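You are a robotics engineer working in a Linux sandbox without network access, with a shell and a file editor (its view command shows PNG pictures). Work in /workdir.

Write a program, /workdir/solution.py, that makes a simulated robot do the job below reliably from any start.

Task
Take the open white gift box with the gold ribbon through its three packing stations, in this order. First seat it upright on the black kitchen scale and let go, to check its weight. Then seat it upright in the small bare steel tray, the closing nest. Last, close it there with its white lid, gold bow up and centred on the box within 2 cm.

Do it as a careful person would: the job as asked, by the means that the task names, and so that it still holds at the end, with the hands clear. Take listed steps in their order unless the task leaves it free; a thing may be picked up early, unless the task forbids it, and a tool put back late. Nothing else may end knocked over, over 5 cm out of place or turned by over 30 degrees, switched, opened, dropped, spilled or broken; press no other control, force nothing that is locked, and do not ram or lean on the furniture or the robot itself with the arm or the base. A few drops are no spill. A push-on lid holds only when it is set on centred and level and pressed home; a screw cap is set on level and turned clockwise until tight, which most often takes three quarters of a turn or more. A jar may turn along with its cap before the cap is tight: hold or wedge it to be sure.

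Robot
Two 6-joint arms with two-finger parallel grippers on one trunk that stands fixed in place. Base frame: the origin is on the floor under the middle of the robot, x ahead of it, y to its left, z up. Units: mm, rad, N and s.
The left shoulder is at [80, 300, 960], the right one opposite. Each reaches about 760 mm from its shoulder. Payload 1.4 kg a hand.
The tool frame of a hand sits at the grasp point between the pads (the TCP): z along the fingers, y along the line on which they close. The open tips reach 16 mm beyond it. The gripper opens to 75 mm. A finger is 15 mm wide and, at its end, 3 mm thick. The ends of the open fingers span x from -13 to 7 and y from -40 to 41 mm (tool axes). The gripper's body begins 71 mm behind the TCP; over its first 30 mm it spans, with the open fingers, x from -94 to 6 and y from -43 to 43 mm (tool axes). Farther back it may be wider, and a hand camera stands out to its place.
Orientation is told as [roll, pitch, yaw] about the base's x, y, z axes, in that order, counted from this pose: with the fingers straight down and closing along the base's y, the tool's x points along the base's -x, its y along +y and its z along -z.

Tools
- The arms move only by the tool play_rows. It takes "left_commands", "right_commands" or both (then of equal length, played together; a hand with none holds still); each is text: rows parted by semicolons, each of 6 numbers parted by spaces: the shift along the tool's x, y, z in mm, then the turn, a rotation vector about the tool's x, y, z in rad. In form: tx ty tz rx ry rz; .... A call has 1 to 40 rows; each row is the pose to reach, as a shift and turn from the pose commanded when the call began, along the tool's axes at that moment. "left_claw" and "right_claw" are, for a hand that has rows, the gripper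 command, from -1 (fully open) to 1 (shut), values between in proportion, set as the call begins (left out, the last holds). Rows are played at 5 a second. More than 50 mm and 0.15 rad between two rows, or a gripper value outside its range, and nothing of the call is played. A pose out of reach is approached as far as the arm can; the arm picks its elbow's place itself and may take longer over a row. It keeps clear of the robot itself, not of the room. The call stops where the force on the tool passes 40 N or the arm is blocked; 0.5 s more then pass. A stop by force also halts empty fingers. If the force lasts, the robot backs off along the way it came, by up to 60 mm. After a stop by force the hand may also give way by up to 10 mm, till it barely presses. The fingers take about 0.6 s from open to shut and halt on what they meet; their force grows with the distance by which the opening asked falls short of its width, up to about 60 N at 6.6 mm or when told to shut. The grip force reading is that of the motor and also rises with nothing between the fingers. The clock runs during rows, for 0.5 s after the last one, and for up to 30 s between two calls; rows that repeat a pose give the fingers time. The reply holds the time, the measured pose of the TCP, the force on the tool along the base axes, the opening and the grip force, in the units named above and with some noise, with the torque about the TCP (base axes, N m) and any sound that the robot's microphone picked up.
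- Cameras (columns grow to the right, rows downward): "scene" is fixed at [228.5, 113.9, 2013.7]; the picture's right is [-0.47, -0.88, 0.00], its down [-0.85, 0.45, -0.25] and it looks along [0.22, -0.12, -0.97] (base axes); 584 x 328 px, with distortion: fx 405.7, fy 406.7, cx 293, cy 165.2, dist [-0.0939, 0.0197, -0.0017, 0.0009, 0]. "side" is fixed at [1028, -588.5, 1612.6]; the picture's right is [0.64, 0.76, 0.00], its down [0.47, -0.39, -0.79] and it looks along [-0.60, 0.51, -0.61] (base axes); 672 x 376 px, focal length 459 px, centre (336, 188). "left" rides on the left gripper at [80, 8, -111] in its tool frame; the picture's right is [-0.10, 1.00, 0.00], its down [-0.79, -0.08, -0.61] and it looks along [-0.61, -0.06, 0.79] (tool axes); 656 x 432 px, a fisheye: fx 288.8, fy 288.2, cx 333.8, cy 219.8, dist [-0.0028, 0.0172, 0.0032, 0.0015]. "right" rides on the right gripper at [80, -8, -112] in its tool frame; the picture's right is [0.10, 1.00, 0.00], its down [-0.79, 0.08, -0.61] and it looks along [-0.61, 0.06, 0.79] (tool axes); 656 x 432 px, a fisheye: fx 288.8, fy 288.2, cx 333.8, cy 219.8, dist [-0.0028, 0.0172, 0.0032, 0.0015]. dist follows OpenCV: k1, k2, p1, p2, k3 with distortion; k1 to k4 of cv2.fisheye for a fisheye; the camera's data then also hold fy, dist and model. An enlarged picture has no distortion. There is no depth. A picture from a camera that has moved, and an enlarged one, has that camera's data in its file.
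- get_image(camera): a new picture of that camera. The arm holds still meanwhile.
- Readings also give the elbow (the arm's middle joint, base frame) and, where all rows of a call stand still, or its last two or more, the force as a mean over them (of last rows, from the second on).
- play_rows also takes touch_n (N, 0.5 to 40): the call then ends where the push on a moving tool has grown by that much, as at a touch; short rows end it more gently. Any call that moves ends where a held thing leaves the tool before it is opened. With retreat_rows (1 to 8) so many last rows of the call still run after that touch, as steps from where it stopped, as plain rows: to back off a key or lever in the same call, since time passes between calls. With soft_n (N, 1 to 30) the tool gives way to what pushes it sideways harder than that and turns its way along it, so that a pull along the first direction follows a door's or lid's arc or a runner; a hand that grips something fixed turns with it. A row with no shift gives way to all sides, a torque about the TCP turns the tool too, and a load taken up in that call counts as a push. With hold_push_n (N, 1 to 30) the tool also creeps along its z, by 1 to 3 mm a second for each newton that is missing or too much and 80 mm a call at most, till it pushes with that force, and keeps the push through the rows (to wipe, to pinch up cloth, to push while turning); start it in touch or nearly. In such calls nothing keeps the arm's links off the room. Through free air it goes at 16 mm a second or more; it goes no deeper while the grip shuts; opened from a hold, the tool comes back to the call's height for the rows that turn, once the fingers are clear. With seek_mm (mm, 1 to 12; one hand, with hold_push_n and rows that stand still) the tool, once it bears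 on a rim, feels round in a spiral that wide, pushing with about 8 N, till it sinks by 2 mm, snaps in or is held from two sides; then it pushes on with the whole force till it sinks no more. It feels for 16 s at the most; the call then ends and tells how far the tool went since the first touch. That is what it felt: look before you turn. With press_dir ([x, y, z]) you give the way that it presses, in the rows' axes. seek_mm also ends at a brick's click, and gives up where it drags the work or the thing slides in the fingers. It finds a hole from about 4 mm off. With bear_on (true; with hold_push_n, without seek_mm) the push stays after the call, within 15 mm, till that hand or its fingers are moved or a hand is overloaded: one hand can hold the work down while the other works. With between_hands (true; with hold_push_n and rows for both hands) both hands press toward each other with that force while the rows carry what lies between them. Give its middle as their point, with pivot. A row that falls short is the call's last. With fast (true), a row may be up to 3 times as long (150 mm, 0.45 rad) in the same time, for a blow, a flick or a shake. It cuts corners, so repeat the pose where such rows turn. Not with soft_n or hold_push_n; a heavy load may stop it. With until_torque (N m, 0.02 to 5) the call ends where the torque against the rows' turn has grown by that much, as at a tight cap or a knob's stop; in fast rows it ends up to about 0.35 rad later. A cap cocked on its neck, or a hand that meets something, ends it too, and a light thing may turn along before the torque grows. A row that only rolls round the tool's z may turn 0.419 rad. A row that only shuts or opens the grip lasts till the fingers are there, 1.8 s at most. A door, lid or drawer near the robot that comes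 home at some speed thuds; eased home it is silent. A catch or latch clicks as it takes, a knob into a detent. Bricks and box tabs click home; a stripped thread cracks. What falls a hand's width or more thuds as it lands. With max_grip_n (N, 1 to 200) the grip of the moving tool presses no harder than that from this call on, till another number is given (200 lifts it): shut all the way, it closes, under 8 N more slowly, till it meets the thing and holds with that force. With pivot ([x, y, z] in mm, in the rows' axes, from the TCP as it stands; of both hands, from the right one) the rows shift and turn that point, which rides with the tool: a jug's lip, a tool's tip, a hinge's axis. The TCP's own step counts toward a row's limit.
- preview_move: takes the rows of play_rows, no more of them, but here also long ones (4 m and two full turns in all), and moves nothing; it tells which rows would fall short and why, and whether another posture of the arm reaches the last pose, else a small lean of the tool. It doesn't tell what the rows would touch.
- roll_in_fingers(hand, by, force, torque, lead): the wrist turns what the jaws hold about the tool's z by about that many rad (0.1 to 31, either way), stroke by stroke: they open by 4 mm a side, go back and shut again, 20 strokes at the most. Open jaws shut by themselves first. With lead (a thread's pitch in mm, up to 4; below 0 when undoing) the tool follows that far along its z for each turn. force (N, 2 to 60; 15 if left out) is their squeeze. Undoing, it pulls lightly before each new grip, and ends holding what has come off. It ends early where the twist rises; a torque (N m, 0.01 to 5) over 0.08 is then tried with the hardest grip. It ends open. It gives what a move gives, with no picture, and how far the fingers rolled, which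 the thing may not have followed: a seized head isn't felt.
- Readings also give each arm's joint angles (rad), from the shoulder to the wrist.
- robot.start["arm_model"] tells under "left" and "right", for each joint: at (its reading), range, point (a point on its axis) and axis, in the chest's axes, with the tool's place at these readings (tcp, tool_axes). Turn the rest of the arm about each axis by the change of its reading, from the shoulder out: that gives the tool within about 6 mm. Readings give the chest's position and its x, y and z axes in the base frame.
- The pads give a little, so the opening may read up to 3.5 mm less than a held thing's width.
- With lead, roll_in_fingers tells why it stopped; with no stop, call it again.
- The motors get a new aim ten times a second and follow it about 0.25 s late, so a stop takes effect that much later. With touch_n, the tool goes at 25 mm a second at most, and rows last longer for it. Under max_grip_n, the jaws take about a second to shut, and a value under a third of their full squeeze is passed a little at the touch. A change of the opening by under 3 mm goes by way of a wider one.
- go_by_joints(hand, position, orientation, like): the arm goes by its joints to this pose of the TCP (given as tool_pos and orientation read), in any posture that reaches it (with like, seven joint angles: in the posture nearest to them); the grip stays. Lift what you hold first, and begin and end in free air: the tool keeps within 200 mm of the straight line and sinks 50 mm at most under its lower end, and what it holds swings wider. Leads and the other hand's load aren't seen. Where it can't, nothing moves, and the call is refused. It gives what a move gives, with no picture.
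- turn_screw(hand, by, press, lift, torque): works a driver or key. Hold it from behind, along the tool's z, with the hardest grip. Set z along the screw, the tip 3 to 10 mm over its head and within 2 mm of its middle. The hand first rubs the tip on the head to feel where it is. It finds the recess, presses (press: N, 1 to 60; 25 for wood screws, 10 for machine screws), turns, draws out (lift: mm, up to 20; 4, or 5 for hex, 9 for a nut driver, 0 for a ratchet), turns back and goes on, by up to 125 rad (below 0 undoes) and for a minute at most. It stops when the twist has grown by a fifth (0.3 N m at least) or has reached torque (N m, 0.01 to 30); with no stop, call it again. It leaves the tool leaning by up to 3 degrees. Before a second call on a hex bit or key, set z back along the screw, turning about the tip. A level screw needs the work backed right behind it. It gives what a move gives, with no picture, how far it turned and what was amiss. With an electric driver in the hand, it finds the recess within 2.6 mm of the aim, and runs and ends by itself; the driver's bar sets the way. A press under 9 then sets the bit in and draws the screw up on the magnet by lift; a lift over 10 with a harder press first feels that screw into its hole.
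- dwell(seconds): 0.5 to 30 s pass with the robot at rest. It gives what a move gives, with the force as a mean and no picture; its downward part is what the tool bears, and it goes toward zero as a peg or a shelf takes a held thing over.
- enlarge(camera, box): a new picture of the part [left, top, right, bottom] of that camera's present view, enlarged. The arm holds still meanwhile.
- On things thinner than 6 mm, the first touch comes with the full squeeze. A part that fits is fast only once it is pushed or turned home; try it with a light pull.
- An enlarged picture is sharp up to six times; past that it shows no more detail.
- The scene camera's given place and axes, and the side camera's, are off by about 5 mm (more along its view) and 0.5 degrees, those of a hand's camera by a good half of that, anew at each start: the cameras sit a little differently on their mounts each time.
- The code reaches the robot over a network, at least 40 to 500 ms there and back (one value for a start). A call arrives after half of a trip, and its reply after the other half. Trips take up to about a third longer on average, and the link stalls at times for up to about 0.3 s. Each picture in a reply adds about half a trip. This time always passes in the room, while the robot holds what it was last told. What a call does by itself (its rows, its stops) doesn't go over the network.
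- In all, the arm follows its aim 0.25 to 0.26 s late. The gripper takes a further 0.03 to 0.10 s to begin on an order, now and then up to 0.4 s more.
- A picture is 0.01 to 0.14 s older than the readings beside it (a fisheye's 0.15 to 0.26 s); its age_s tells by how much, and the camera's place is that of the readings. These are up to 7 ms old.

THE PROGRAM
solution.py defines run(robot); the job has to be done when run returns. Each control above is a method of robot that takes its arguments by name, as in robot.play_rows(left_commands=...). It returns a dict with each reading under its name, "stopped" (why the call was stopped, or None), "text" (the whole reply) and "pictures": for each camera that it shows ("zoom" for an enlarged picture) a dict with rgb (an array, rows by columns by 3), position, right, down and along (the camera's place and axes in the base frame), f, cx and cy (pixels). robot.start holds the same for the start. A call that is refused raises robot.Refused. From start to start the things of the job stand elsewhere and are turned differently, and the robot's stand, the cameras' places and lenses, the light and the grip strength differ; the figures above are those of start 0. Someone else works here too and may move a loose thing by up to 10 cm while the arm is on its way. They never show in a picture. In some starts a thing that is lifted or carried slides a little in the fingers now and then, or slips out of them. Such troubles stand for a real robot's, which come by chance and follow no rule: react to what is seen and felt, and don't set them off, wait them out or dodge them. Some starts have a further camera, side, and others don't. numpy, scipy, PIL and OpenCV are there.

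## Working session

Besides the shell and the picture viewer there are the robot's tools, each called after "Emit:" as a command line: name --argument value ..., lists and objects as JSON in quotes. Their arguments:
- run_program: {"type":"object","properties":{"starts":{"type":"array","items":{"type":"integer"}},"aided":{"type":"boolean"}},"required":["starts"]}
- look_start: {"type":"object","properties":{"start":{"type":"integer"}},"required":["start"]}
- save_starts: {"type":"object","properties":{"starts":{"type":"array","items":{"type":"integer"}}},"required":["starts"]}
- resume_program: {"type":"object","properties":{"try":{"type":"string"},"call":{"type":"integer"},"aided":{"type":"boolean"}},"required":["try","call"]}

Start 0 reads:
time: 0.0
left_tool_pos: [306.4, 301.9, 1033.1]
left_orientation: [0.003, -0.003, 0.0]
left_contact_force: [0.1, 0.1, -0.4]
left_moment: [-0.02, -0.02, -0.01]
left_width: 75.1
left_grasp_force: 0.1
left_joint angles: [-0.005, 0.084, 0.0, 1.525, 1.527, 1.574, -0.005]
left_elbow: [102.0, 300.0, 1223.0]
right_tool_pos: [237.7, -461.3, 1034.0]
right_orientation: [0.001, -0.005, -0.007]
right_contact_force: [0.0, 0.7, 0.4]
right_moment: [0.0, -0.04, -0.01]
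right_width: 75.1
right_grasp_force: 0.0
right_joint angles: [-0.632, 0.024, 0.0, 1.585, 1.529, 1.566, -0.625]
right_elbow: [81.2, -315.9, 1224.2]
chest position: [0.0, 0.1, 959.8]
chest axes: [[1.0, 0.0, 0.0], [0.0, 1.0, 0.0], [0.0, 0.0, 1.0]]
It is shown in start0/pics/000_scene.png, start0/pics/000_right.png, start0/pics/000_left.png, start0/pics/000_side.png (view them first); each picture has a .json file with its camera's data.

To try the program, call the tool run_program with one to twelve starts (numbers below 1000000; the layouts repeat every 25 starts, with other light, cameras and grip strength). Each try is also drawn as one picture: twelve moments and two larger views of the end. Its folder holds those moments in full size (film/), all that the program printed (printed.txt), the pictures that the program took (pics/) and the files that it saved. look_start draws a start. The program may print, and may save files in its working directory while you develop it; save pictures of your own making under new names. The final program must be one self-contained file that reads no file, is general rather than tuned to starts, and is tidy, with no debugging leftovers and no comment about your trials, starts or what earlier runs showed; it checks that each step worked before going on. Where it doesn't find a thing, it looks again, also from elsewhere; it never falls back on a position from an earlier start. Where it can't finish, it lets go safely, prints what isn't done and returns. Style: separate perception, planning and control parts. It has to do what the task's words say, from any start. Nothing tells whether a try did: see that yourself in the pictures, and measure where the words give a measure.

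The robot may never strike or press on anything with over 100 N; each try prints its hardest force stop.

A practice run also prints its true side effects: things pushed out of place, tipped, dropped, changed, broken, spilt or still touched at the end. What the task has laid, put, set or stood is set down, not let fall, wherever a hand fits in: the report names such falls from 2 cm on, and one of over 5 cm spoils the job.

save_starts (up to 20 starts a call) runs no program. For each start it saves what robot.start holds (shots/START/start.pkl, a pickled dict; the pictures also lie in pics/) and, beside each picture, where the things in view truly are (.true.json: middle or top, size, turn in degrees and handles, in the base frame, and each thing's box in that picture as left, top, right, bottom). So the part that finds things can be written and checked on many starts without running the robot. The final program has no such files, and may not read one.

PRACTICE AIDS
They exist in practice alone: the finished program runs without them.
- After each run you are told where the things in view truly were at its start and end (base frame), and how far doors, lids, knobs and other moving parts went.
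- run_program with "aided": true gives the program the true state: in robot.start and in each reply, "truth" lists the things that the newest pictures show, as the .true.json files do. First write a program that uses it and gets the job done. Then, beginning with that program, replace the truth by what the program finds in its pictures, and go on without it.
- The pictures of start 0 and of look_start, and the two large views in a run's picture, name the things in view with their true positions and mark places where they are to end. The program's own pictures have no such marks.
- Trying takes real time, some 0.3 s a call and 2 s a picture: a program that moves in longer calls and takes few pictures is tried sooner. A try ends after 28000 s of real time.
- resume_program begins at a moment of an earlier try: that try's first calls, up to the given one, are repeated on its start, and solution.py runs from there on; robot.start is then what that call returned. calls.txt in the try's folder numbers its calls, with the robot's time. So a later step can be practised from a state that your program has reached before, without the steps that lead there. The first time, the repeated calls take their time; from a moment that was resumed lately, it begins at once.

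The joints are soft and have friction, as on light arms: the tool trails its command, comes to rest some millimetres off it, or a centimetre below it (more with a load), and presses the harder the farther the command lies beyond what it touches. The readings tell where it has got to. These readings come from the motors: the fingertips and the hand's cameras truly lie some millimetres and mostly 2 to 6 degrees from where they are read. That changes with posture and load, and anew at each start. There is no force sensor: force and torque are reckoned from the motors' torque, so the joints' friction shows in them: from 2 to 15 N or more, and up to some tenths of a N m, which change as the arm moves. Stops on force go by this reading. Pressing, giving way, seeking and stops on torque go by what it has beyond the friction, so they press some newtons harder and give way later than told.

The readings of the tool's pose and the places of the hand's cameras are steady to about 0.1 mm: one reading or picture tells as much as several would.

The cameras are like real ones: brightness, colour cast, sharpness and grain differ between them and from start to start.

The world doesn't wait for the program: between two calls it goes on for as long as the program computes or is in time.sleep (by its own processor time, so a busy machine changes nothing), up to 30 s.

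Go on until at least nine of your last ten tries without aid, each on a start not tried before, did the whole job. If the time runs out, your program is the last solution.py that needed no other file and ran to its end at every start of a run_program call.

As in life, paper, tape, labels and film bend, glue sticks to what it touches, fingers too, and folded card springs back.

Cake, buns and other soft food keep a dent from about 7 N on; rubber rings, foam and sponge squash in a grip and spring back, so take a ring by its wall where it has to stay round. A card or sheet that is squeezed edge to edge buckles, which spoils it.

```bash
cd /workdir; ls -laR . | head -50; for f in start0/pics/*.json; do echo $f; cat $f; echo; done; nproc; free -g; python3 -c "import cv2, numpy, scipy; print(cv2.__version__, numpy.__version__, scipy.__version__)"; pip list 2>/dev/null
```

```text
.:
total 16
drwxr-xr-x  4 agent agent 4096 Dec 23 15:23 .
drwxr-xr-x 22 root  root  4096 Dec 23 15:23 ..
drwxr-xr-x  2 agent agent 4096 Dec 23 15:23 pics
drwxr-xr-x  3 agent agent 4096 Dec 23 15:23 start0

./pics:
total 8
drwxr-xr-x 2 agent agent 4096 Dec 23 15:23 .
drwxr-xr-x 4 agent agent 4096 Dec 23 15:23 ..

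./start0:
total 12
drwxr-xr-x 3 agent agent 4096 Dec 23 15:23 .
drwxr-xr-x 4 agent agent 4096 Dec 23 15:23 ..
drwxr-xr-x 2 agent agent 4096 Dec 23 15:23 pics

./start0/pics:
total 1616
drwxr-xr-x 2 agent agent   4096 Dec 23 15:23 .
drwxr-xr-x 3 agent agent   4096 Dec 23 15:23 ..
-rw-r--r-- 1 agent agent    272 Jan  1  1970 000_left.json
-rw-r--r-- 1 agent agent 435484 Jan  1  1970 000_left.png
-rw-r--r-- 1 agent agent    272 Jan  1  1970 000_right.json
-rw-r--r-- 1 agent agent 437531 Jan  1  1970 000_right.png
-rw-r--r-- 1 agent agent    272 Jan  1  1970 000_scene.json
-rw-r--r-- 1 agent agent 319784 Jan  1  1970 000_scene.png
-rw-r--r-- 1 agent agent    196 Jan  1  1970 000_side.json
-rw-r--r-- 1 agent agent 426943 Jan  1  1970 000_side.png
start0/pics/000_left.json
{"position": [225.9, 310.0, 1145.0], "right": [0.0983, 0.9952, 0.0033], "down": [0.7842, -0.0796, 0.6155], "along": [0.6128, -0.0579, -0.7882], "f": 288.8, "cx": 333.8, "cy": 219.8, "fy": 288.2, "dist": [-0.0028, 0.0172, 0.0032, 0.0015], "model": "fisheye", "age_s": 0.21}
start0/pics/000_right.json
{"position": [157.5, -468.9, 1145.4], "right": [-0.0895, 0.9959, 0.0004], "down": [0.784, 0.0702, 0.6169], "along": [0.6143, 0.0556, -0.7871], "f": 288.8, "cx": 333.8, "cy": 219.8, "fy": 288.2, "dist": [-0.0028, 0.0172, 0.0032, 0.0015], "model": "fisheye", "age_s": 0.254}
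start0/pics/000_scene.json
{"position": [228.5, 113.9, 2013.7], "right": [-0.47, -0.8827, 0.0], "down": [-0.8539, 0.4547, -0.2531], "along": [0.2234, -0.119, -0.9674], "f": 405.7, "cx": 293.0, "cy": 165.2, "fy": 406.7, "dist": [-0.0939, 0.0197, -0.0017, 0.0009, 0], "model": "radial", "age_s": 0.02}
start0/pics/000_side.json
{"position": [1028.0, -588.5, 1612.6], "right": [0.6443, 0.7648, 0.0], "down": [0.4678, -0.3942, -0.7911], "along": [-0.605, 0.5097, -0.6117], "f": 459.0, "cx": 336.0, "cy": 188.0, "age_s": 0.042}
2
               total        used        free      shared  buff/cache   available
Mem:               3           0           3           0           0           3
Swap:              0           0           0
4.12.0 2.3.5 1.16.1
```

View /workdir/start0/pics/000_scene.png

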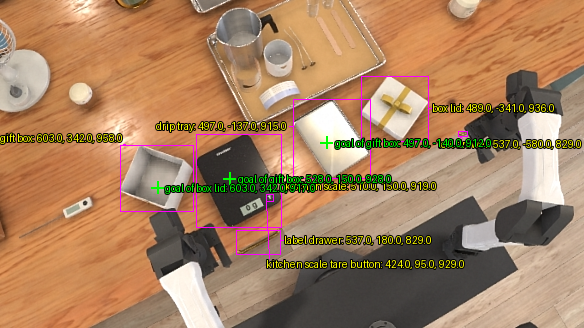

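View /workdir/start0/pics/000_side.png

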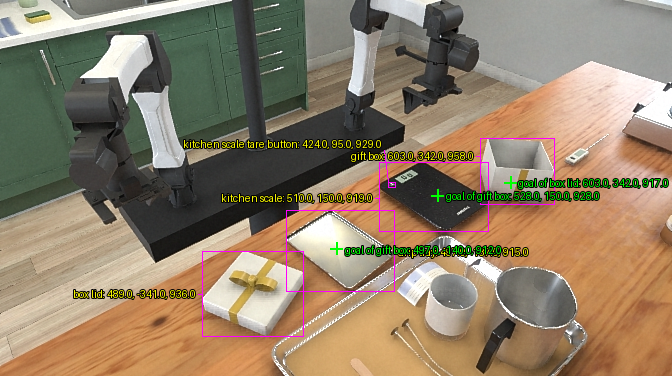

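View /workdir/start0/pics/000_left.png

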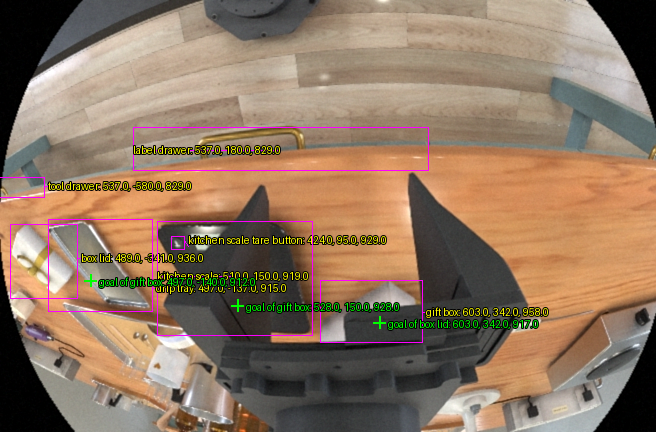

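View /workdir/start0/pics/000_right.png

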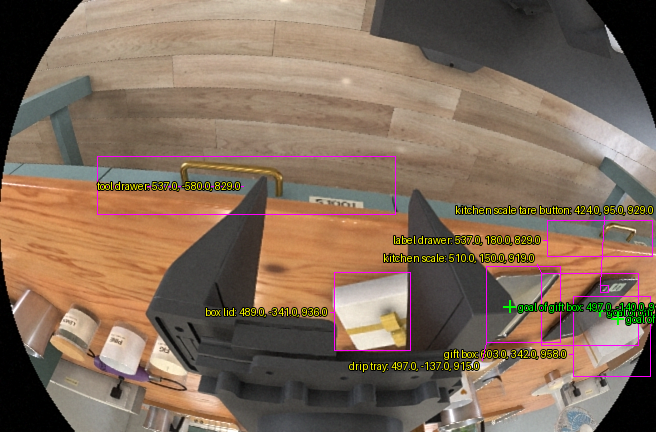

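Emit:
save_starts --starts '[0,1,2,3,4,5,6,7,8,9,10,11,12,13,14,15,16,17,18,19]'

```text
shots/0: start.pkl, pics/000_scene.true.json, pics/000_right.true.json, pics/000_left.true.json, pics/000_side.true.json
shots/1: start.pkl, pics/000_scene.true.json, pics/000_right.true.json, pics/000_left.true.json, pics/000_side.true.json
shots/2: start.pkl, pics/000_scene.true.json, pics/000_right.true.json, pics/000_left.true.json, pics/000_side.true.json
shots/3: start.pkl, pics/000_scene.true.json, pics/000_right.true.json, pics/000_left.true.json, pics/000_side.true.json
shots/4: start.pkl, pics/000_scene.true.json, pics/000_right.true.json, pics/000_left.true.json, pics/000_side.true.json
shots/5: start.pkl, pics/000_scene.true.json, pics/000_right.true.json, pics/000_left.true.json, pics/000_side.true.json
shots/6: start.pkl, pics/000_scene.true.json, pics/000_right.true.json, pics/000_left.true.json, pics/000_side.true.json
start 7: the simulator could not run this start; take another
shots/8: start.pkl, pics/000_scene.true.json, pics/000_right.true.json, pics/000_left.true.json, pics/000_side.true.json
shots/9: start.pkl, pics/000_scene.true.json, pics/000_right.true.json, pics/000_left.true.json, pics/000_side.true.json
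shots/10: start.pkl, pics/000_scene.true.json, pics/000_right.true.json, pics/000_left.true.json, pics/000_side.true.json
shots/11: start.pkl, pics/000_scene.true.json, pics/000_right.true.json, pics/000_left.true.json, pics/000_side.true.json
shots/12: start.pkl, pics/000_scene.true.json, pics/000_right.true.json, pics/000_left.true.json, pics/000_side.true.json
shots/13: start.pkl, pics/000_scene.true.json, pics/000_right.true.json, pics/000_left.true.json, pics/000_side.true.json
shots/14: start.pkl, pics/000_scene.true.json, pics/000_right.true.json, pics/000_left.true.json, pics/000_side.true.json
shots/15: start.pkl, pics/000_scene.true.json, pics/000_right.true.json, pics/000_left.true.json, pics/000_side.true.json
shots/16: start.pkl, pics/000_scene.true.json, pics/000_right.true.json, pics/000_left.true.json, pics/000_side.true.json
shots/17: start.pkl, pics/000_scene.true.json, pics/000_right.true.json, pics/000_left.true.json, pics/000_side.true.json
shots/18: start.pkl, pics/000_scene.true.json, pics/000_right.true.json, pics/000_left.true.json, pics/000_side.true.json
shots/19: start.pkl, pics/000_scene.true.json, pics/000_right.true.json, pics/000_left.true.json, pics/000_side.true.json
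```

```bash
cd /workdir; ls shots/0 shots/0/pics; cat shots/0/pics/000_scene.true.json; echo; python3 -c "
import pickle
d=pickle.load(open('shots/0/start.pkl','rb'))
for k,v in d.items():
    if k=='pictures':
        for c,p in v.items(): print(c,{a:(b if a!='rgb' else b.shape) for a,b in p.items()})
    else: print(k,repr(v))
"
```

```text
shots/0:
pics
start.pkl

shots/0/pics:
000_left.json
000_left.png
000_left.true.json
000_right.json
000_right.png
000_right.true.json
000_scene.json
000_scene.png
000_scene.true.json
000_side.json
000_side.png
000_side.true.json
{"time_s": 0.0, "things": [{"name": "gift box", "centre": [603.0, 342.0, 958.0], "size": [131.0, 131.0, 97.0], "yaw": 44.0, "tilt": 0, "foot_top_z": [910.0, 1007.0], "box": [120, 145, 193, 211]}, {"name": "kitchen scale pan", "top": [528.0, 150.0, 928.0], "size": [146.0, 140.0], "yaw": -90.0}, {"name": "drip tray", "top": [497.0, -140.0, 912.0], "size": [180.0, 128.0], "yaw": -176.0}, {"name": "box lid", "centre": [489.0, -341.0, 936.0], "size": [139.0, 139.0, 52.0], "yaw": -155.0, "tilt": 0, "foot_top_z": [910.0, 962.0], "box": [361, 76, 428, 141]}, {"name": "kitchen scale tare button", "centre": [424.0, 95.0, 929.0], "handles": [[424.0, 95.0, 931.0]], "moves": "slides", "axis": [0.0, 0.0, -1.0], "now": -0.0, "shut_open": [0.0, 2.0], "box": [266, 194, 273, 201]}, {"name": "kitchen scale", "centre": [510.0, 150.0, 919.0], "size": [170.0, 220.0, 18.0], "yaw": -90.0, "tilt": 0, "foot_top_z": [910.0, 928.0], "box": [196, 134, 281, 227]}, {"name": "label drawer", "centre": [537.0, 180.0, 829.0], "handles": [[336.0, 180.0, 836.0]], "moves": "slides", "axis": [-1.0, 0.0, 0.0], "now": 0.0, "shut_open": [0.0, 300.0], "box": [236, 230, 280, 254]}, {"name": "tool drawer", "centre": [537.0, -580.0, 829.0], "handles":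 [[336.0, -580.0, 836.0]], "moves": "slides", "axis": [-1.0, 0.0, 0.0], "now": 0.0, "shut_open": [0.0, 300.0], "box": [458, 131, 467, 136]}, {"name": "drip tray", "centre": [497.0, -137.0, 915.0], "size": [200.0, 140.0, 11.0], "yaw": -176.0, "tilt": 0, "foot_top_z": [910.0, 921.0], "box": [293, 99, 370, 178]}]}
stopped None
text 'time: 0.0\nleft_tool_pos: [306.4, 301.9, 1033.1]\nleft_orientation: [0.003, -0.003, 0.0]\nleft_contact_force: [0.1, 0.1, -0.4]\nleft_moment: [-0.02, -0.02, -0.01]\nleft_width: 75.1\nleft_grasp_force: 0.1\nleft_joint angles: [-0.005, 0.084, 0.0, 1.525, 1.527, 1.574, -0.005]\nleft_elbow: [102.0, 300.0, 1223.0]\nright_tool_pos: [237.7, -461.3, 1034.0]\nright_orientation: [0.001, -0.005, -0.007]\nright_contact_force: [0.0, 0.7, 0.4]\nright_moment: [0.0, -0.04, -0.01]\nright_width: 75.1\nright_grasp_force: 0.0\nright_joint angles: [-0.632, 0.024, 0.0, 1.585, 1.529, 1.566, -0.625]\nright_elbow: [81.2, -315.9, 1224.2]\nchest position: [0.0, 0.1, 959.8]\nchest axes: [[1.0, 0.0, 0.0], [0.0, 1.0, 0.0], [0.0, 0.0, 1.0]]'
time 0.0
left_tool_pos [306.4, 301.9, 1033.1]
left_orientation [0.003, -0.003, 0.0]
left_contact_force [0.1, 0.1, -0.4]
left_moment [-0.02, -0.02, -0.01]
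left_width 75.1
left_grasp_force 0.1
left_joint angles [-0.005, 0.084, 0.0, 1.525, 1.527, 1.574, -0.005]
left_elbow [102.0, 300.0, 1223.0]
right_tool_pos [237.7, -461.3, 1034.0]
right_orientation [0.001, -0.005, -0.007]
right_contact_force [0.0, 0.7, 0.4]
right_moment [0.0, -0.04, -0.01]
right_width 75.1
right_grasp_force 0.0
right_joint angles [-0.632, 0.024, 0.0, 1.585, 1.529, 1.566, -0.625]
right_elbow [81.2, -315.9, 1224.2]
chest position [0.0, 0.1, 959.8]
chest axes [[1.0, 0.0, 0.0], [0.0, 1.0, 0.0], [0.0, 0.0, 1.0]]
scene {'position': array([ 228.5,  113.9, 2013.7]), 'right': array([-0.47  , -0.8827,  0.    ]), 'down': array([-0.8539,  0.4547, -0.2531]), 'along': array([ 0.2234, -0.119 , -0.9674]), 'f': 405.7, 'cx': 293.0, 'cy': 165.2, 'fy': 406.7, 'dist': array([-0.0939,  0.0197, -0.0017,  0.0009,  0.    ]), 'model': 'radial', 'age_s': 0.02, 'rgb': (328, 584, 3)}
right {'position': array([ 157.5, -468.9, 1145.4]), 'right': array([-8.950e-02,  9.959e-01,  4.000e-04]), 'down': array([0.784 , 0.0702, 0.6169]), 'along': array([ 0.6143,  0.0556, -0.7871]), 'f': 288.8, 'cx': 333.8, 'cy': 219.8, 'fy': 288.2, 'dist': array([-0.0028,  0.0172,  0.0032,  0.0015]), 'model': 'fisheye', 'age_s': 0.254, 'rgb': (432, 656, 3)}
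left {'position': array([ 225.9,  310. , 1145. ]), 'right': array([0.0983, 0.9952, 0.0033]), 'down': array([ 0.7842, -0.0796,  0.6155]), 'along': array([ 0.6128, -0.0579, -0.7882]), 'f': 288.8, 'cx': 333.8, 'cy': 219.8, 'fy': 288.2, 'dist': array([-0.0028,  0.0172,  0.0032,  0.0015]), 'model': 'fisheye', 'age_s': 0.21, 'rgb': (432, 656, 3)}
side {'position': array([1028. , -588.5, 1612.6]), 'right': array([0.6443, 0.7648, 0.    ]), 'down': array([ 0.4678, -0.3942, -0.7911]), 'along': array([-0.605 ,  0.5097, -0.6117]), 'f': 459.0, 'cx': 336.0, 'cy': 188.0, 'age_s': 0.042, 'rgb': (376, 672, 3)}
arm_model {'left': {'at': [-0.00436, 0.08447, 0.0, 1.52542, 1.52769, 1.57429, -0.00489], 'range': [[-2.58309, 3.01942], [-1.53589, 2.05949], [0.0, 0.0], [0.03491, 3.05433], [-1.53589, 1.53589], [0.03491, 3.10669], [-2.05949, 2.05949]], 'point': [[60.0, 300.0, -40.9], [80.0, 300.1, 0.0], [80.0, 300.1, 0.0], [102.3, 300.2, 263.1], [349.4, 301.2, 313.4], [389.2, 301.4, 239.6], [349.9, 301.4, 204.1]], 'axis': [[0.0, 0.0, -1.0], [-0.0044, 1.0, 0.0], [0.0, 0.0, 0.0], [-0.0044, 1.0, 0.0], [-0.0044, 1.0, 0.0], [1.0, 0.0044, 0.004], [-0.0039, -0.0035, 1.0]], 'slides': [False, False, False, False, False, False, False], 'tcp': [306.4, 301.9, 73.0], 'tool_axes': [[-1.0, 0.0005, -0.0039], [0.0005, 1.0, 0.0035], [0.0039, 0.0035, -1.0]]}, 'right': {'at': [-0.63233, 0.02409, 0.0, 1.58458, 1.52926, 1.56643, -0.62483], 'range': [[-2.58309, 3.01942], [-1.53589, 2.05949], [0.0, 0.0], [0.03491, 3.05433], [-1.53589, 1.53589], [0.03491, 3.10669], [-2.05949, 2.05949]], 'point': [[60.0, -300.0, -40.9], [76.1, -311.8, 0.0], [76.1, -311.8, 0.0], [81.3, -315.6, 263.9], [280.6, -461.6, 314.6], [312.7, -485.1, 240.8], [281.0, -461.7, 205.3]], 'axis': [[0.0, 0.0, 1.0], [0.5911, 0.8066, 0.0], [0.0, 0.0, 0.0], [0.5911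, 0.8066, 0.0], [0.5911, 0.8066, 0.0], [-0.8066, 0.5911, -0.0038], [0.0057, 0.0013, -1.0]], 'slides': [False, False, False, False, False, False, False], 'tcp': [237.7, -461.2, 74.1], 'tool_axes': [[-1.0, 0.0076, -0.0057], [0.0076, 1.0, 0.0013], [0.0057, 0.0013, -1.0]]}}
```

Emit:
save_starts --starts '[20,21,22,23,24,32,25,26,27,28,29,30,31,33,34,35,36,37,38,39]'

```text
shots/20: start.pkl, pics/000_scene.true.json, pics/000_right.true.json, pics/000_left.true.json, pics/000_side.true.json
shots/21: start.pkl, pics/000_scene.true.json, pics/000_right.true.json, pics/000_left.true.json, pics/000_side.true.json
shots/22: start.pkl, pics/000_scene.true.json, pics/000_right.true.json, pics/000_left.true.json, pics/000_side.true.json
shots/23: start.pkl, pics/000_scene.true.json, pics/000_right.true.json, pics/000_left.true.json, pics/000_side.true.json
shots/24: start.pkl, pics/000_scene.true.json, pics/000_right.true.json, pics/000_left.true.json, pics/000_side.true.json
start 32: the simulator could not run this start; take another
shots/25: start.pkl, pics/000_scene.true.json, pics/000_right.true.json, pics/000_left.true.json, pics/000_side.true.json
shots/26: start.pkl, pics/000_scene.true.json, pics/000_right.true.json, pics/000_left.true.json, pics/000_side.true.json
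shots/27: start.pkl, pics/000_scene.true.json, pics/000_right.true.json, pics/000_left.true.json, pics/000_side.true.json
shots/28: start.pkl, pics/000_scene.true.json, pics/000_right.true.json, pics/000_left.true.json, pics/000_side.true.json
shots/29: start.pkl, pics/000_scene.true.json, pics/000_right.true.json, pics/000_left.true.json, pics/000_side.true.json
shots/30: start.pkl, pics/000_scene.true.json, pics/000_right.true.json, pics/000_left.true.json, pics/000_side.true.json
shots/31: start.pkl, pics/000_scene.true.json, pics/000_right.true.json, pics/000_left.true.json, pics/000_side.true.json
shots/33: start.pkl, pics/000_scene.true.json, pics/000_right.true.json, pics/000_left.true.json, pics/000_side.true.json
shots/34: start.pkl, pics/000_scene.true.json, pics/000_right.true.json, pics/000_left.true.json, pics/000_side.true.json
shots/35: start.pkl, pics/000_scene.true.json, pics/000_right.true.json, pics/000_left.true.json, pics/000_side.true.json
shots/36: start.pkl, pics/000_scene.true.json, pics/000_right.true.json, pics/000_left.true.json, pics/000_side.true.json
shots/37: start.pkl, pics/000_scene.true.json, pics/000_right.true.json, pics/000_left.true.json, pics/000_side.true.json
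shots/38: start.pkl, pics/000_scene.true.json, pics/000_right.true.json, pics/000_left.true.json, pics/000_side.true.json
shots/39: start.pkl, pics/000_scene.true.json, pics/000_right.true.json, pics/000_left.true.json, pics/000_side.true.json
```

```bash
cd /workdir; mkdir -p dev v; cat > dev/overview.py <<'E'
import pickle,json,glob,os,numpy as np,cv2
S=sorted(int(os.path.basename(p)) for p in glob.glob('shots/*') if os.path.exists(p+'/start.pkl'))
ims=[]
for s in S:
    d=pickle.load(open(f'shots/{s}/start.pkl','rb'))
    T={}
    for c in d['pictures']:
        for t in json.load(open(f'shots/{s}/pics/000_{c}.true.json'))['things']:
            T[t['name']+('_top' if 'top' in t else '')]=t
    def f(n):
        t=T.get(n)
        if not t: return '-'
        return f"{t.get('centre',t.get('top'))} {t.get('size')} {t.get('yaw')}".replace('.0','')
    print(s,list(d['pictures']),d['pictures']['scene']['rgb'].shape,d['pictures']['scene']['position'],d['pictures']['scene']['f'], d['chest position'])
    print('   box',f('gift box'),'| lid',f('box lid'),'| scale',f('kitchen scale'),'| pan',f('kitchen scale pan_top'),'| tray',f('drip tray'))
    print('   ',d['left_tool_pos'],d['right_tool_pos'],set(T)-{'gift box','box lid','kitchen scale','kitchen scale pan_top','drip tray','drip tray_top','kitchen scale tare button','label drawer','tool drawer'})
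    im=d['pictures']['scene']['rgb'][...,::-1].copy()
    im=cv2.resize(im,(584,328))
    cv2.putText(im,str(s),(5,25),0,0.9,(0,255,0),2)
    ims.append(im)
for k in range(0,len(ims),12):
    b=ims[k:k+12]; b+= [np.zeros_like(ims[0])]*(12-len(b))
    cv2.imwrite(f'v/ov{k//12}.png',np.vstack([np.hstack(b[i:i+3]) for i in range(0,12,3)]))
E
python3 dev/overview.py
```

```text
0 ['scene', 'right', 'left', 'side'] (328, 584, 3) [ 228.5  113.9 2013.7] 405.7 [0.0, 0.1, 959.8]
   box [603, 342, 958] [131, 131, 97] 44 | lid [489, -341, 936] [139, 139, 52] -155 | scale [510, 150, 919] [170, 220, 18] -90 | pan [528, 150, 928] [146, 140] -90 | tray [497, -137, 915] [200, 140, 11] -176
    [306.4, 301.9, 1033.1] [237.7, -461.3, 1034.0] set()
1 ['scene', 'right', 'left', 'side'] (328, 584, 3) [  94.2  313.7 2013. ] 357.8 [-0.0, 0.1, 960.0]
   box [502, 472, 958] [131, 131, 97] 153 | lid [504, -304, 936] [139, 139, 52] 174 | scale - | pan [578, 200, 928] [146, 140] -90 | tray [529, -41, 915] [200, 140, 11] 122
    [250.0, 596.1, 892.6] [307.9, -299.1, 884.8] set()
2 ['scene', 'right', 'left', 'side'] (328, 584, 3) [  73.6  -42.1 2014.9] 405.7 [-0.1, -0.0, 960.0]
   box [484, 426, 958] [131, 131, 97] -66 | lid [428, -243, 936] [139, 139, 52] -65 | scale - | pan [528, 200, 928] [146, 140] -90 | tray -
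    [204.3, 522.7, 1032.5] [237.3, -462.9, 1034.5] set()
3 ['scene', 'right', 'left', 'side'] (328, 584, 3) [ 718.7 -206.5 1900.3] 315.2 [0.1, -0.0, 960.0]
   box [591, 359, 958] [131, 131, 97] 148 | lid [493, -267, 936] [139, 139, 52] -143 | scale [560, 150, 919] [170, 220, 18] -90 | pan [578, 150, 928] [146, 140] -90 | tray [486, -49, 915] [200, 140, 11] 175
    [305.5, 298.4, 884.3] [300.1, -243.8, 884.2] set()
4 ['scene', 'right', 'left', 'side'] (328, 584, 3) [ 591.1 -245.7 1993. ] 310.1 [-0.0, -0.0, 960.0]
   box [559, 289, 958] [131, 131, 97] -155 | lid [466, -407, 936] [139, 139, 52] 58 | scale [510, 100, 919] [170, 220, 18] -90 | pan [528, 100, 928] [146, 140] -90 | tray [436, -115, 915] [200, 140, 11] 104
    [307.8, 302.3, 1032.0] [237.8, -460.8, 1033.6] {'probe thermometer'}
5 ['scene', 'right', 'left', 'side'] (328, 584, 3) [ 490.6  -98.5 2061.4] 297.9 [0.1, -0.0, 960.0]
   box [484, 390, 958] [131, 131, 97] -123 | lid [523, -252, 936] [139, 139, 52] 173 | scale [510, 200, 919] [170, 220, 18] -90 | pan [528, 200, 928] [146, 140] -90 | tray -
    [210.4, 515.5, 1035.3] [238.2, -461.3, 1034.4] set()
6 ['scene', 'right', 'left', 'side'] (328, 584, 3) [ 211.2  -38.4 1912.5] 405.7 [0.1, 0.1, 960.0]
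   box [536, 299, 958] [131, 131, 97] 106 | lid [526, -286, 936] [139, 139, 52] 101 | scale [560, 100, 919] [170, 220, 18] -90 | pan [578, 100, 928] [146, 140] -90 | tray [536, -97, 915] [200, 140, 11] -7
    [305.9, 300.3, 885.1] [307.0, -302.3, 884.6] set()
8 ['scene', 'right', 'left', 'side'] (328, 584, 3) [ 386.4  -15.4 1998.2] 400.7 [0.0, 0.1, 960.0]
   box [642, 316, 958] [131, 131, 97] 33 | lid [487, -399, 936] [139, 139, 52] 19 | scale [560, 100, 919] [170, 220, 18] -90 | pan [578, 100, 928] [146, 140] -90 | tray [532, -91, 915] [200, 140, 11] -12
    [306.5, 302.5, 884.8] [301.1, -245.1, 884.6] {'thermometer key'}
9 ['scene', 'right', 'left', 'side'] (328, 584, 3) [ 669.3  285.3 1936.3] 287.2 [-0.2, 0.1, 960.0]
   box [649, 352, 958] [131, 131, 97] -35 | lid [521, -249, 936] [139, 139, 52] 114 | scale [610, 150, 919] [170, 220, 18] -90 | pan [628, 150, 928] [146, 140] -90 | tray [572, -41, 915] [200, 140, 11] -11
    [307.5, 301.9, 884.2] [306.0, -299.4, 884.1] set()
10 ['scene', 'right', 'left', 'side'] (328, 584, 3) [ 267.   160.  2091.9] 317.6 [-0.1, 0.0, 960.0]
   box [550, 389, 958] [131, 131, 97] 174 | lid [527, -411, 936] [139, 139, 52] 78 | scale - | pan [578, 100, 928] [146, 140] -90 | tray [517, -92, 915] [200, 140, 11] 169
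    [296.4, 564.7, 886.7] [306.0, -299.3, 884.4] {'probe thermometer', 'wick drawer'}
11 ['scene', 'right', 'left', 'side'] (328, 584, 3) [ 360.2  268.8 1976.5] 294.0 [0.2, 0.1, 959.9]
   box [565, 399, 958] [131, 131, 97] -23 | lid [604, -253, 936] [139, 139, 52] -52 | scale [610, 150, 919] [170, 220, 18] -90 | pan [628, 150, 928] [146, 140] -90 | tray [587, -65, 915] [200, 140, 11] -177
    [302.4, 298.0, 884.6] [307.1, -298.8, 884.0] set()
12 ['scene', 'right', 'left', 'side'] (328, 584, 3) [ 650.5  -56.3 1985. ] 405.7 [-0.1, -0.0, 960.0]
   box [617, 340, 958] [131, 131, 97] -120 | lid [460, -230, 936] [139, 139, 52] -154 | scale [560, 150, 919] [170, 220, 18] -90 | pan [578, 150, 928] [146, 140] -90 | tray [553, -32, 915] [200, 140, 11] -179
    [306.3, 300.2, 884.4] [294.5, -378.4, 885.5] set()
13 ['scene', 'right', 'left', 'side'] (328, 584, 3) [ 477.7   -4.6 1989.6] 294.5 [0.1, 0.2, 959.8]
   box [606, 390, 958] [131, 131, 97] 41 | lid [539, -276, 936] [139, 139, 52] 16 | scale [560, 200, 919] [170, 220, 18] -90 | pan [578, 200, 928] [146, 140] -90 | tray [527, -24, 915] [200, 140, 11] 33
    [305.8, 298.9, 885.1] [308.0, -302.1, 884.8] set()
14 ['scene', 'right', 'left', 'side'] (328, 584, 3) [ 573.4 -114.2 2011.4] 405.7 [0.1, 0.0, 960.0]
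   box [524, 152, 958] [131, 131, 97] -44 | lid [565, -485, 936] [139, 139, 52] 16 | scale [610, -50, 919] [170, 220, 18] -90 | pan [628, -50, 928] [146, 140] -90 | tray [562, -277, 915] [200, 140, 11] -12
    [393.8, 296.9, 891.4] [303.7, -298.2, 884.3] {'probe thermometer', 'thermometer key', 'wick drawer'}
15 ['scene', 'right', 'left', 'side'] (328, 584, 3) [ 297.6   46.5 2074.3] 405.7 [-0.0, -0.0, 960.0]
   box [444, 455, 958] [131, 131, 97] -139 | lid [510, -365, 936] [139, 139, 52] -79 | scale [510, 150, 919] [170, 220, 18] -90 | pan [528, 150, 928] [146, 140] -90 | tray [475, -156, 915] [200, 140, 11] -90
    [237.0, 462.3, 1034.3] [292.4, -377.4, 884.6] set()
16 ['scene', 'right', 'left', 'side'] (328, 584, 3) [ 529.6  148.9 2059.2] 315.4 [-0.0, -0.2, 959.9]
   box [504, 351, 958] [131, 131, 97] 105 | lid [468, -321, 936] [139, 139, 52] 46 | scale - | pan [578, 150, 928] [146, 140] -90 | tray -
    [231.5, 505.3, 1034.4] [236.5, -462.5, 1034.4] set()
17 ['scene', 'right', 'left', 'side'] (328, 584, 3) [ 516.7   -7.2 2041.4] 365.5 [0.1, 0.2, 960.0]
   box [520, 321, 958] [131, 131, 97] -52 | lid [498, -443, 936] [139, 139, 52] -142 | scale [560, 100, 919] [170, 220, 18] -90 | pan [578, 100, 928] [146, 140] -90 | tray [529, -116, 915] [200, 140, 11] 1
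    [306.8, 300.5, 885.7] [306.2, -300.1, 884.5] set()
18 ['scene', 'right', 'left', 'side'] (328, 584, 3) [  80.9  231.  1999.4] 405.7 [-0.1, 0.0, 960.0]
   box [522, 457, 958] [131, 131, 97] 125 | lid [476, -251, 936] [139, 139, 52] -10 | scale - | pan [528, 150, 928] [146, 140] -90 | tray -
    [206.4, 520.7, 1033.3] [244.4, -466.8, 1033.0] set()
19 ['scene', 'right', 'left', 'side'] (328, 584, 3) [ 447.    94.1 2067.3] 318.2 [-0.0, 0.1, 960.0]
   box [475, 431, 958] [131, 131, 97] -68 | lid [480, -313, 936] [139, 139, 52] -54 | scale - | pan [528, 150, 928] [146, 140] -90 | tray -
    [215.0, 515.5, 1034.8] [237.8, -461.2, 1034.2] set()
20 ['scene', 'right', 'left', 'side'] (328, 584, 3) [ 699.3 -103.3 1990.7] 402.9 [0.0, 0.1, 960.1]
   box [580, 375, 958] [131, 131, 97] -95 | lid [452, -239, 936] [139, 139, 52] 147 | scale [510, 200, 919] [170, 220, 18] -90 | pan [528, 200, 928] [146, 140] -90 | tray [483, -7, 915] [200, 140, 11] -153
    [306.3, 300.2, 1032.0] [239.6, -464.1, 1034.5] set()
21 ['scene', 'right', 'left', 'side'] (328, 584, 3) [ 491.9  264.9 1944.3] 272.2 [-0.1, 0.0, 959.9]
   box [642, 352, 958] [131, 131, 97] -16 | lid [511, -299, 936] [139, 139, 52] 49 | scale [560, 100, 919] [170, 220, 18] -90 | pan [578, 100, 928] [146, 140] -90 | tray [539, -87, 915] [200, 140, 11] 169
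    [307.1, 300.9, 884.1] [305.5, -298.6, 883.9] {'thermometer key'}
22 ['scene', 'right', 'left', 'side'] (328, 584, 3) [ 334.5 -211.5 2081.6] 257.1 [0.2, 0.2, 960.0]
   box [534, 337, 958] [131, 131, 97] -93 | lid [479, -435, 936] [139, 139, 52] 100 | scale - | pan [578, 100, 928] [146, 140] -90 | tray [520, -113, 915] [200, 140, 11] 15
    [309.2, 553.4, 887.8] [307.2, -300.1, 884.5] {'probe thermometer', 'wick drawer'}
23 ['scene', 'right', 'left', 'side'] (328, 584, 3) [ 220.6  -71.7 2041.7] 405.7 [-0.1, -0.1, 960.0]
   box [539, 370, 958] [131, 131, 97] -166 | lid [481, -415, 936] [139, 139, 52] -154 | scale [510, 150, 919] [170, 220, 18] -90 | pan [528, 150, 928] [146, 140] -90 | tray [485, -120, 915] [200, 140, 11] -85
    [306.2, 301.5, 1033.1] [239.3, -462.6, 1034.4] set()
24 ['scene', 'right', 'left', 'side'] (328, 584, 3) [ 372.2 -131.  2090.1] 238.2 [-0.0, 0.1, 960.1]
   box [492, 475, 958] [131, 131, 97] -67 | lid [491, -341, 936] [139, 139, 52] -158 | scale - | pan [578, 200, 928] [146, 140] -90 | tray [474, -14, 915] [200, 140, 11] 20
    [248.4, 597.8, 886.6] [306.1, -302.5, 884.4] set()
25 ['scene', 'right', 'left', 'side'] (328, 584, 3) [ 516.9 -108.6 1989. ] 302.1 [-0.0, -0.1, 959.9]
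   box [603, 342, 958] [131, 131, 97] 44 | lid [489, -341, 936] [139, 139, 52] -155 | scale [510, 150, 919] [170, 220, 18] -90 | pan [528, 150, 928] [146, 140] -90 | tray [497, -137, 915] [200, 140, 11] -176
    [292.7, 378.2, 884.8] [292.2, -377.5, 884.6] {'probe thermometer', 'thermometer key'}
26 ['scene', 'right', 'left', 'side'] (328, 584, 3) [ 304.9  146.7 2087.5] 330.3 [0.1, 0.2, 960.1]
   box [502, 472, 958] [131, 131, 97] 153 | lid [504, -304, 936] [139, 139, 52] 174 | scale - | pan [578, 200, 928] [146, 140] -90 | tray [529, -41, 915] [200, 140, 11] 122
    [249.9, 596.3, 892.6] [307.9, -299.0, 884.6] set()
27 ['scene', 'right', 'left', 'side'] (328, 584, 3) [ 656.1  -72.3 2028.7] 380.1 [-0.1, 0.2, 959.9]
   box [484, 426, 958] [131, 131, 97] -66 | lid [428, -243, 936] [139, 139, 52] -65 | scale - | pan [528, 200, 928] [146, 140] -90 | tray -
    [204.1, 522.8, 1032.1] [238.1, -461.7, 1034.4] set()
28 ['scene', 'right', 'left', 'side'] (328, 584, 3) [ 617.1  256.7 1935.3] 280.7 [-0.1, 0.2, 960.0]
   box [591, 359, 958] [131, 131, 97] 148 | lid [493, -267, 936] [139, 139, 52] -143 | scale [560, 150, 919] [170, 220, 18] -90 | pan [578, 150, 928] [146, 140] -90 | tray [486, -49, 915] [200, 140, 11] 175
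    [305.9, 298.8, 884.4] [299.4, -244.6, 884.2] set()
29 ['scene', 'right', 'left', 'side'] (328, 584, 3) [ 706.1  -76.5 1981.2] 405.7 [-0.0, 0.0, 959.8]
   box [559, 289, 958] [131, 131, 97] -155 | lid [466, -407, 936] [139, 139, 52] 58 | scale [510, 100, 919] [170, 220, 18] -90 | pan [528, 100, 928] [146, 140] -90 | tray [436, -115, 915] [200, 140, 11] 104
    [306.9, 300.1, 1032.7] [237.6, -461.2, 1034.2] {'probe thermometer', 'thermometer key'}
30 ['scene', 'right', 'left', 'side'] (328, 584, 3) [ 182.6  -34.9 2046.2] 325.6 [0.0, -0.0, 960.1]
   box [484, 390, 958] [131, 131, 97] -123 | lid [523, -252, 936] [139, 139, 52] 173 | scale [510, 200, 919] [170, 220, 18] -90 | pan [528, 200, 928] [146, 140] -90 | tray -
    [210.3, 515.2, 1035.2] [237.7, -461.8, 1034.4] set()
31 ['scene', 'right', 'left', 'side'] (328, 584, 3) [ 613.4   19.8 1937.5] 405.7 [0.0, -0.1, 960.0]
   box [536, 299, 958] [131, 131, 97] 106 | lid [526, -286, 936] [139, 139, 52] 101 | scale [560, 100, 919] [170, 220, 18] -90 | pan [578, 100, 928] [146, 140] -90 | tray [536, -97, 915] [200, 140, 11] -7
    [305.7, 300.0, 884.6] [307.2, -302.7, 884.3] set()
33 ['scene', 'right', 'left', 'side'] (328, 584, 3) [ 641.9   78.9 1982.4] 287.0 [0.0, -0.1, 960.2]
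   box [642, 316, 958] [131, 131, 97] 33 | lid [487, -399, 936] [139, 139, 52] 19 | scale [560, 100, 919] [170, 220, 18] -90 | pan [578, 100, 928] [146, 140] -90 | tray [532, -91, 915] [200, 140, 11] -12
    [306.9, 297.9, 885.1] [300.9, -243.6, 884.6] set()
34 ['scene', 'right', 'left', 'side'] (328, 584, 3) [ 358.3   64.1 1969.9] 405.7 [0.0, -0.0, 959.9]
   box [649, 352, 958] [131, 131, 97] -35 | lid [521, -249, 936] [139, 139, 52] 114 | scale [610, 150, 919] [170, 220, 18] -90 | pan [628, 150, 928] [146, 140] -90 | tray [572, -41, 915] [200, 140, 11] -11
    [306.1, 300.3, 884.7] [305.9, -299.4, 884.5] set()
35 ['scene', 'right', 'left', 'side'] (328, 584, 3) [ 719.4  -69.  2078.3] 405.7 [0.1, 0.1, 959.9]
   box [550, 389, 958] [131, 131, 97] 174 | lid [527, -411, 936] [139, 139, 52] 78 | scale - | pan [578, 100, 928] [146, 140] -90 | tray [517, -92, 915] [200, 140, 11] 169
    [296.7, 564.8, 886.7] [306.0, -302.4, 884.3] {'probe thermometer', 'wick drawer'}
36 ['scene', 'right', 'left', 'side'] (328, 584, 3) [ 238.    90.2 1970.8] 405.7 [0.0, -0.1, 960.1]
   box [565, 399, 958] [131, 131, 97] -23 | lid [604, -253, 936] [139, 139, 52] -52 | scale [610, 150, 919] [170, 220, 18] -90 | pan [628, 150, 928] [146, 140] -90 | tray [587, -65, 915] [200, 140, 11] -177
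    [304.6, 300.3, 889.1] [307.0, -298.8, 884.4] set()
37 ['scene', 'right', 'left', 'side'] (328, 584, 3) [ 759.3  222.6 1936.5] 316.0 [0.0, 0.1, 960.0]
   box [617, 340, 958] [131, 131, 97] -120 | lid [460, -230, 936] [139, 139, 52] -154 | scale [560, 150, 919] [170, 220, 18] -90 | pan [578, 150, 928] [146, 140] -90 | tray [553, -32, 915] [200, 140, 11] -179
    [305.7, 297.8, 884.2] [295.1, -377.7, 884.9] set()
38 ['scene', 'right', 'left', 'side'] (328, 584, 3) [ 619.6  -27.9 1978.3] 376.7 [-0.1, -0.0, 959.9]
   box [606, 390, 958] [131, 131, 97] 41 | lid [539, -276, 936] [139, 139, 52] 16 | scale [560, 200, 919] [170, 220, 18] -90 | pan [578, 200, 928] [146, 140] -90 | tray [527, -24, 915] [200, 140, 11] 33
    [306.3, 302.2, 885.5] [307.7, -299.8, 884.6] set()
39 ['scene', 'right', 'left', 'side'] (328, 584, 3) [ 544.4 -389.6 1980.8] 253.4 [0.0, 0.0, 960.1]
   box [524, 152, 958] [131, 131, 97] -44 | lid [565, -485, 936] [139, 139, 52] 16 | scale [610, -50, 919] [170, 220, 18] -90 | pan [628, -50, 928] [146, 140] -90 | tray [562, -277, 915] [200, 140, 11] -12
    [393.8, 300.2, 890.2] [303.2, -302.3, 884.3] {'probe thermometer', 'wick drawer'}
```

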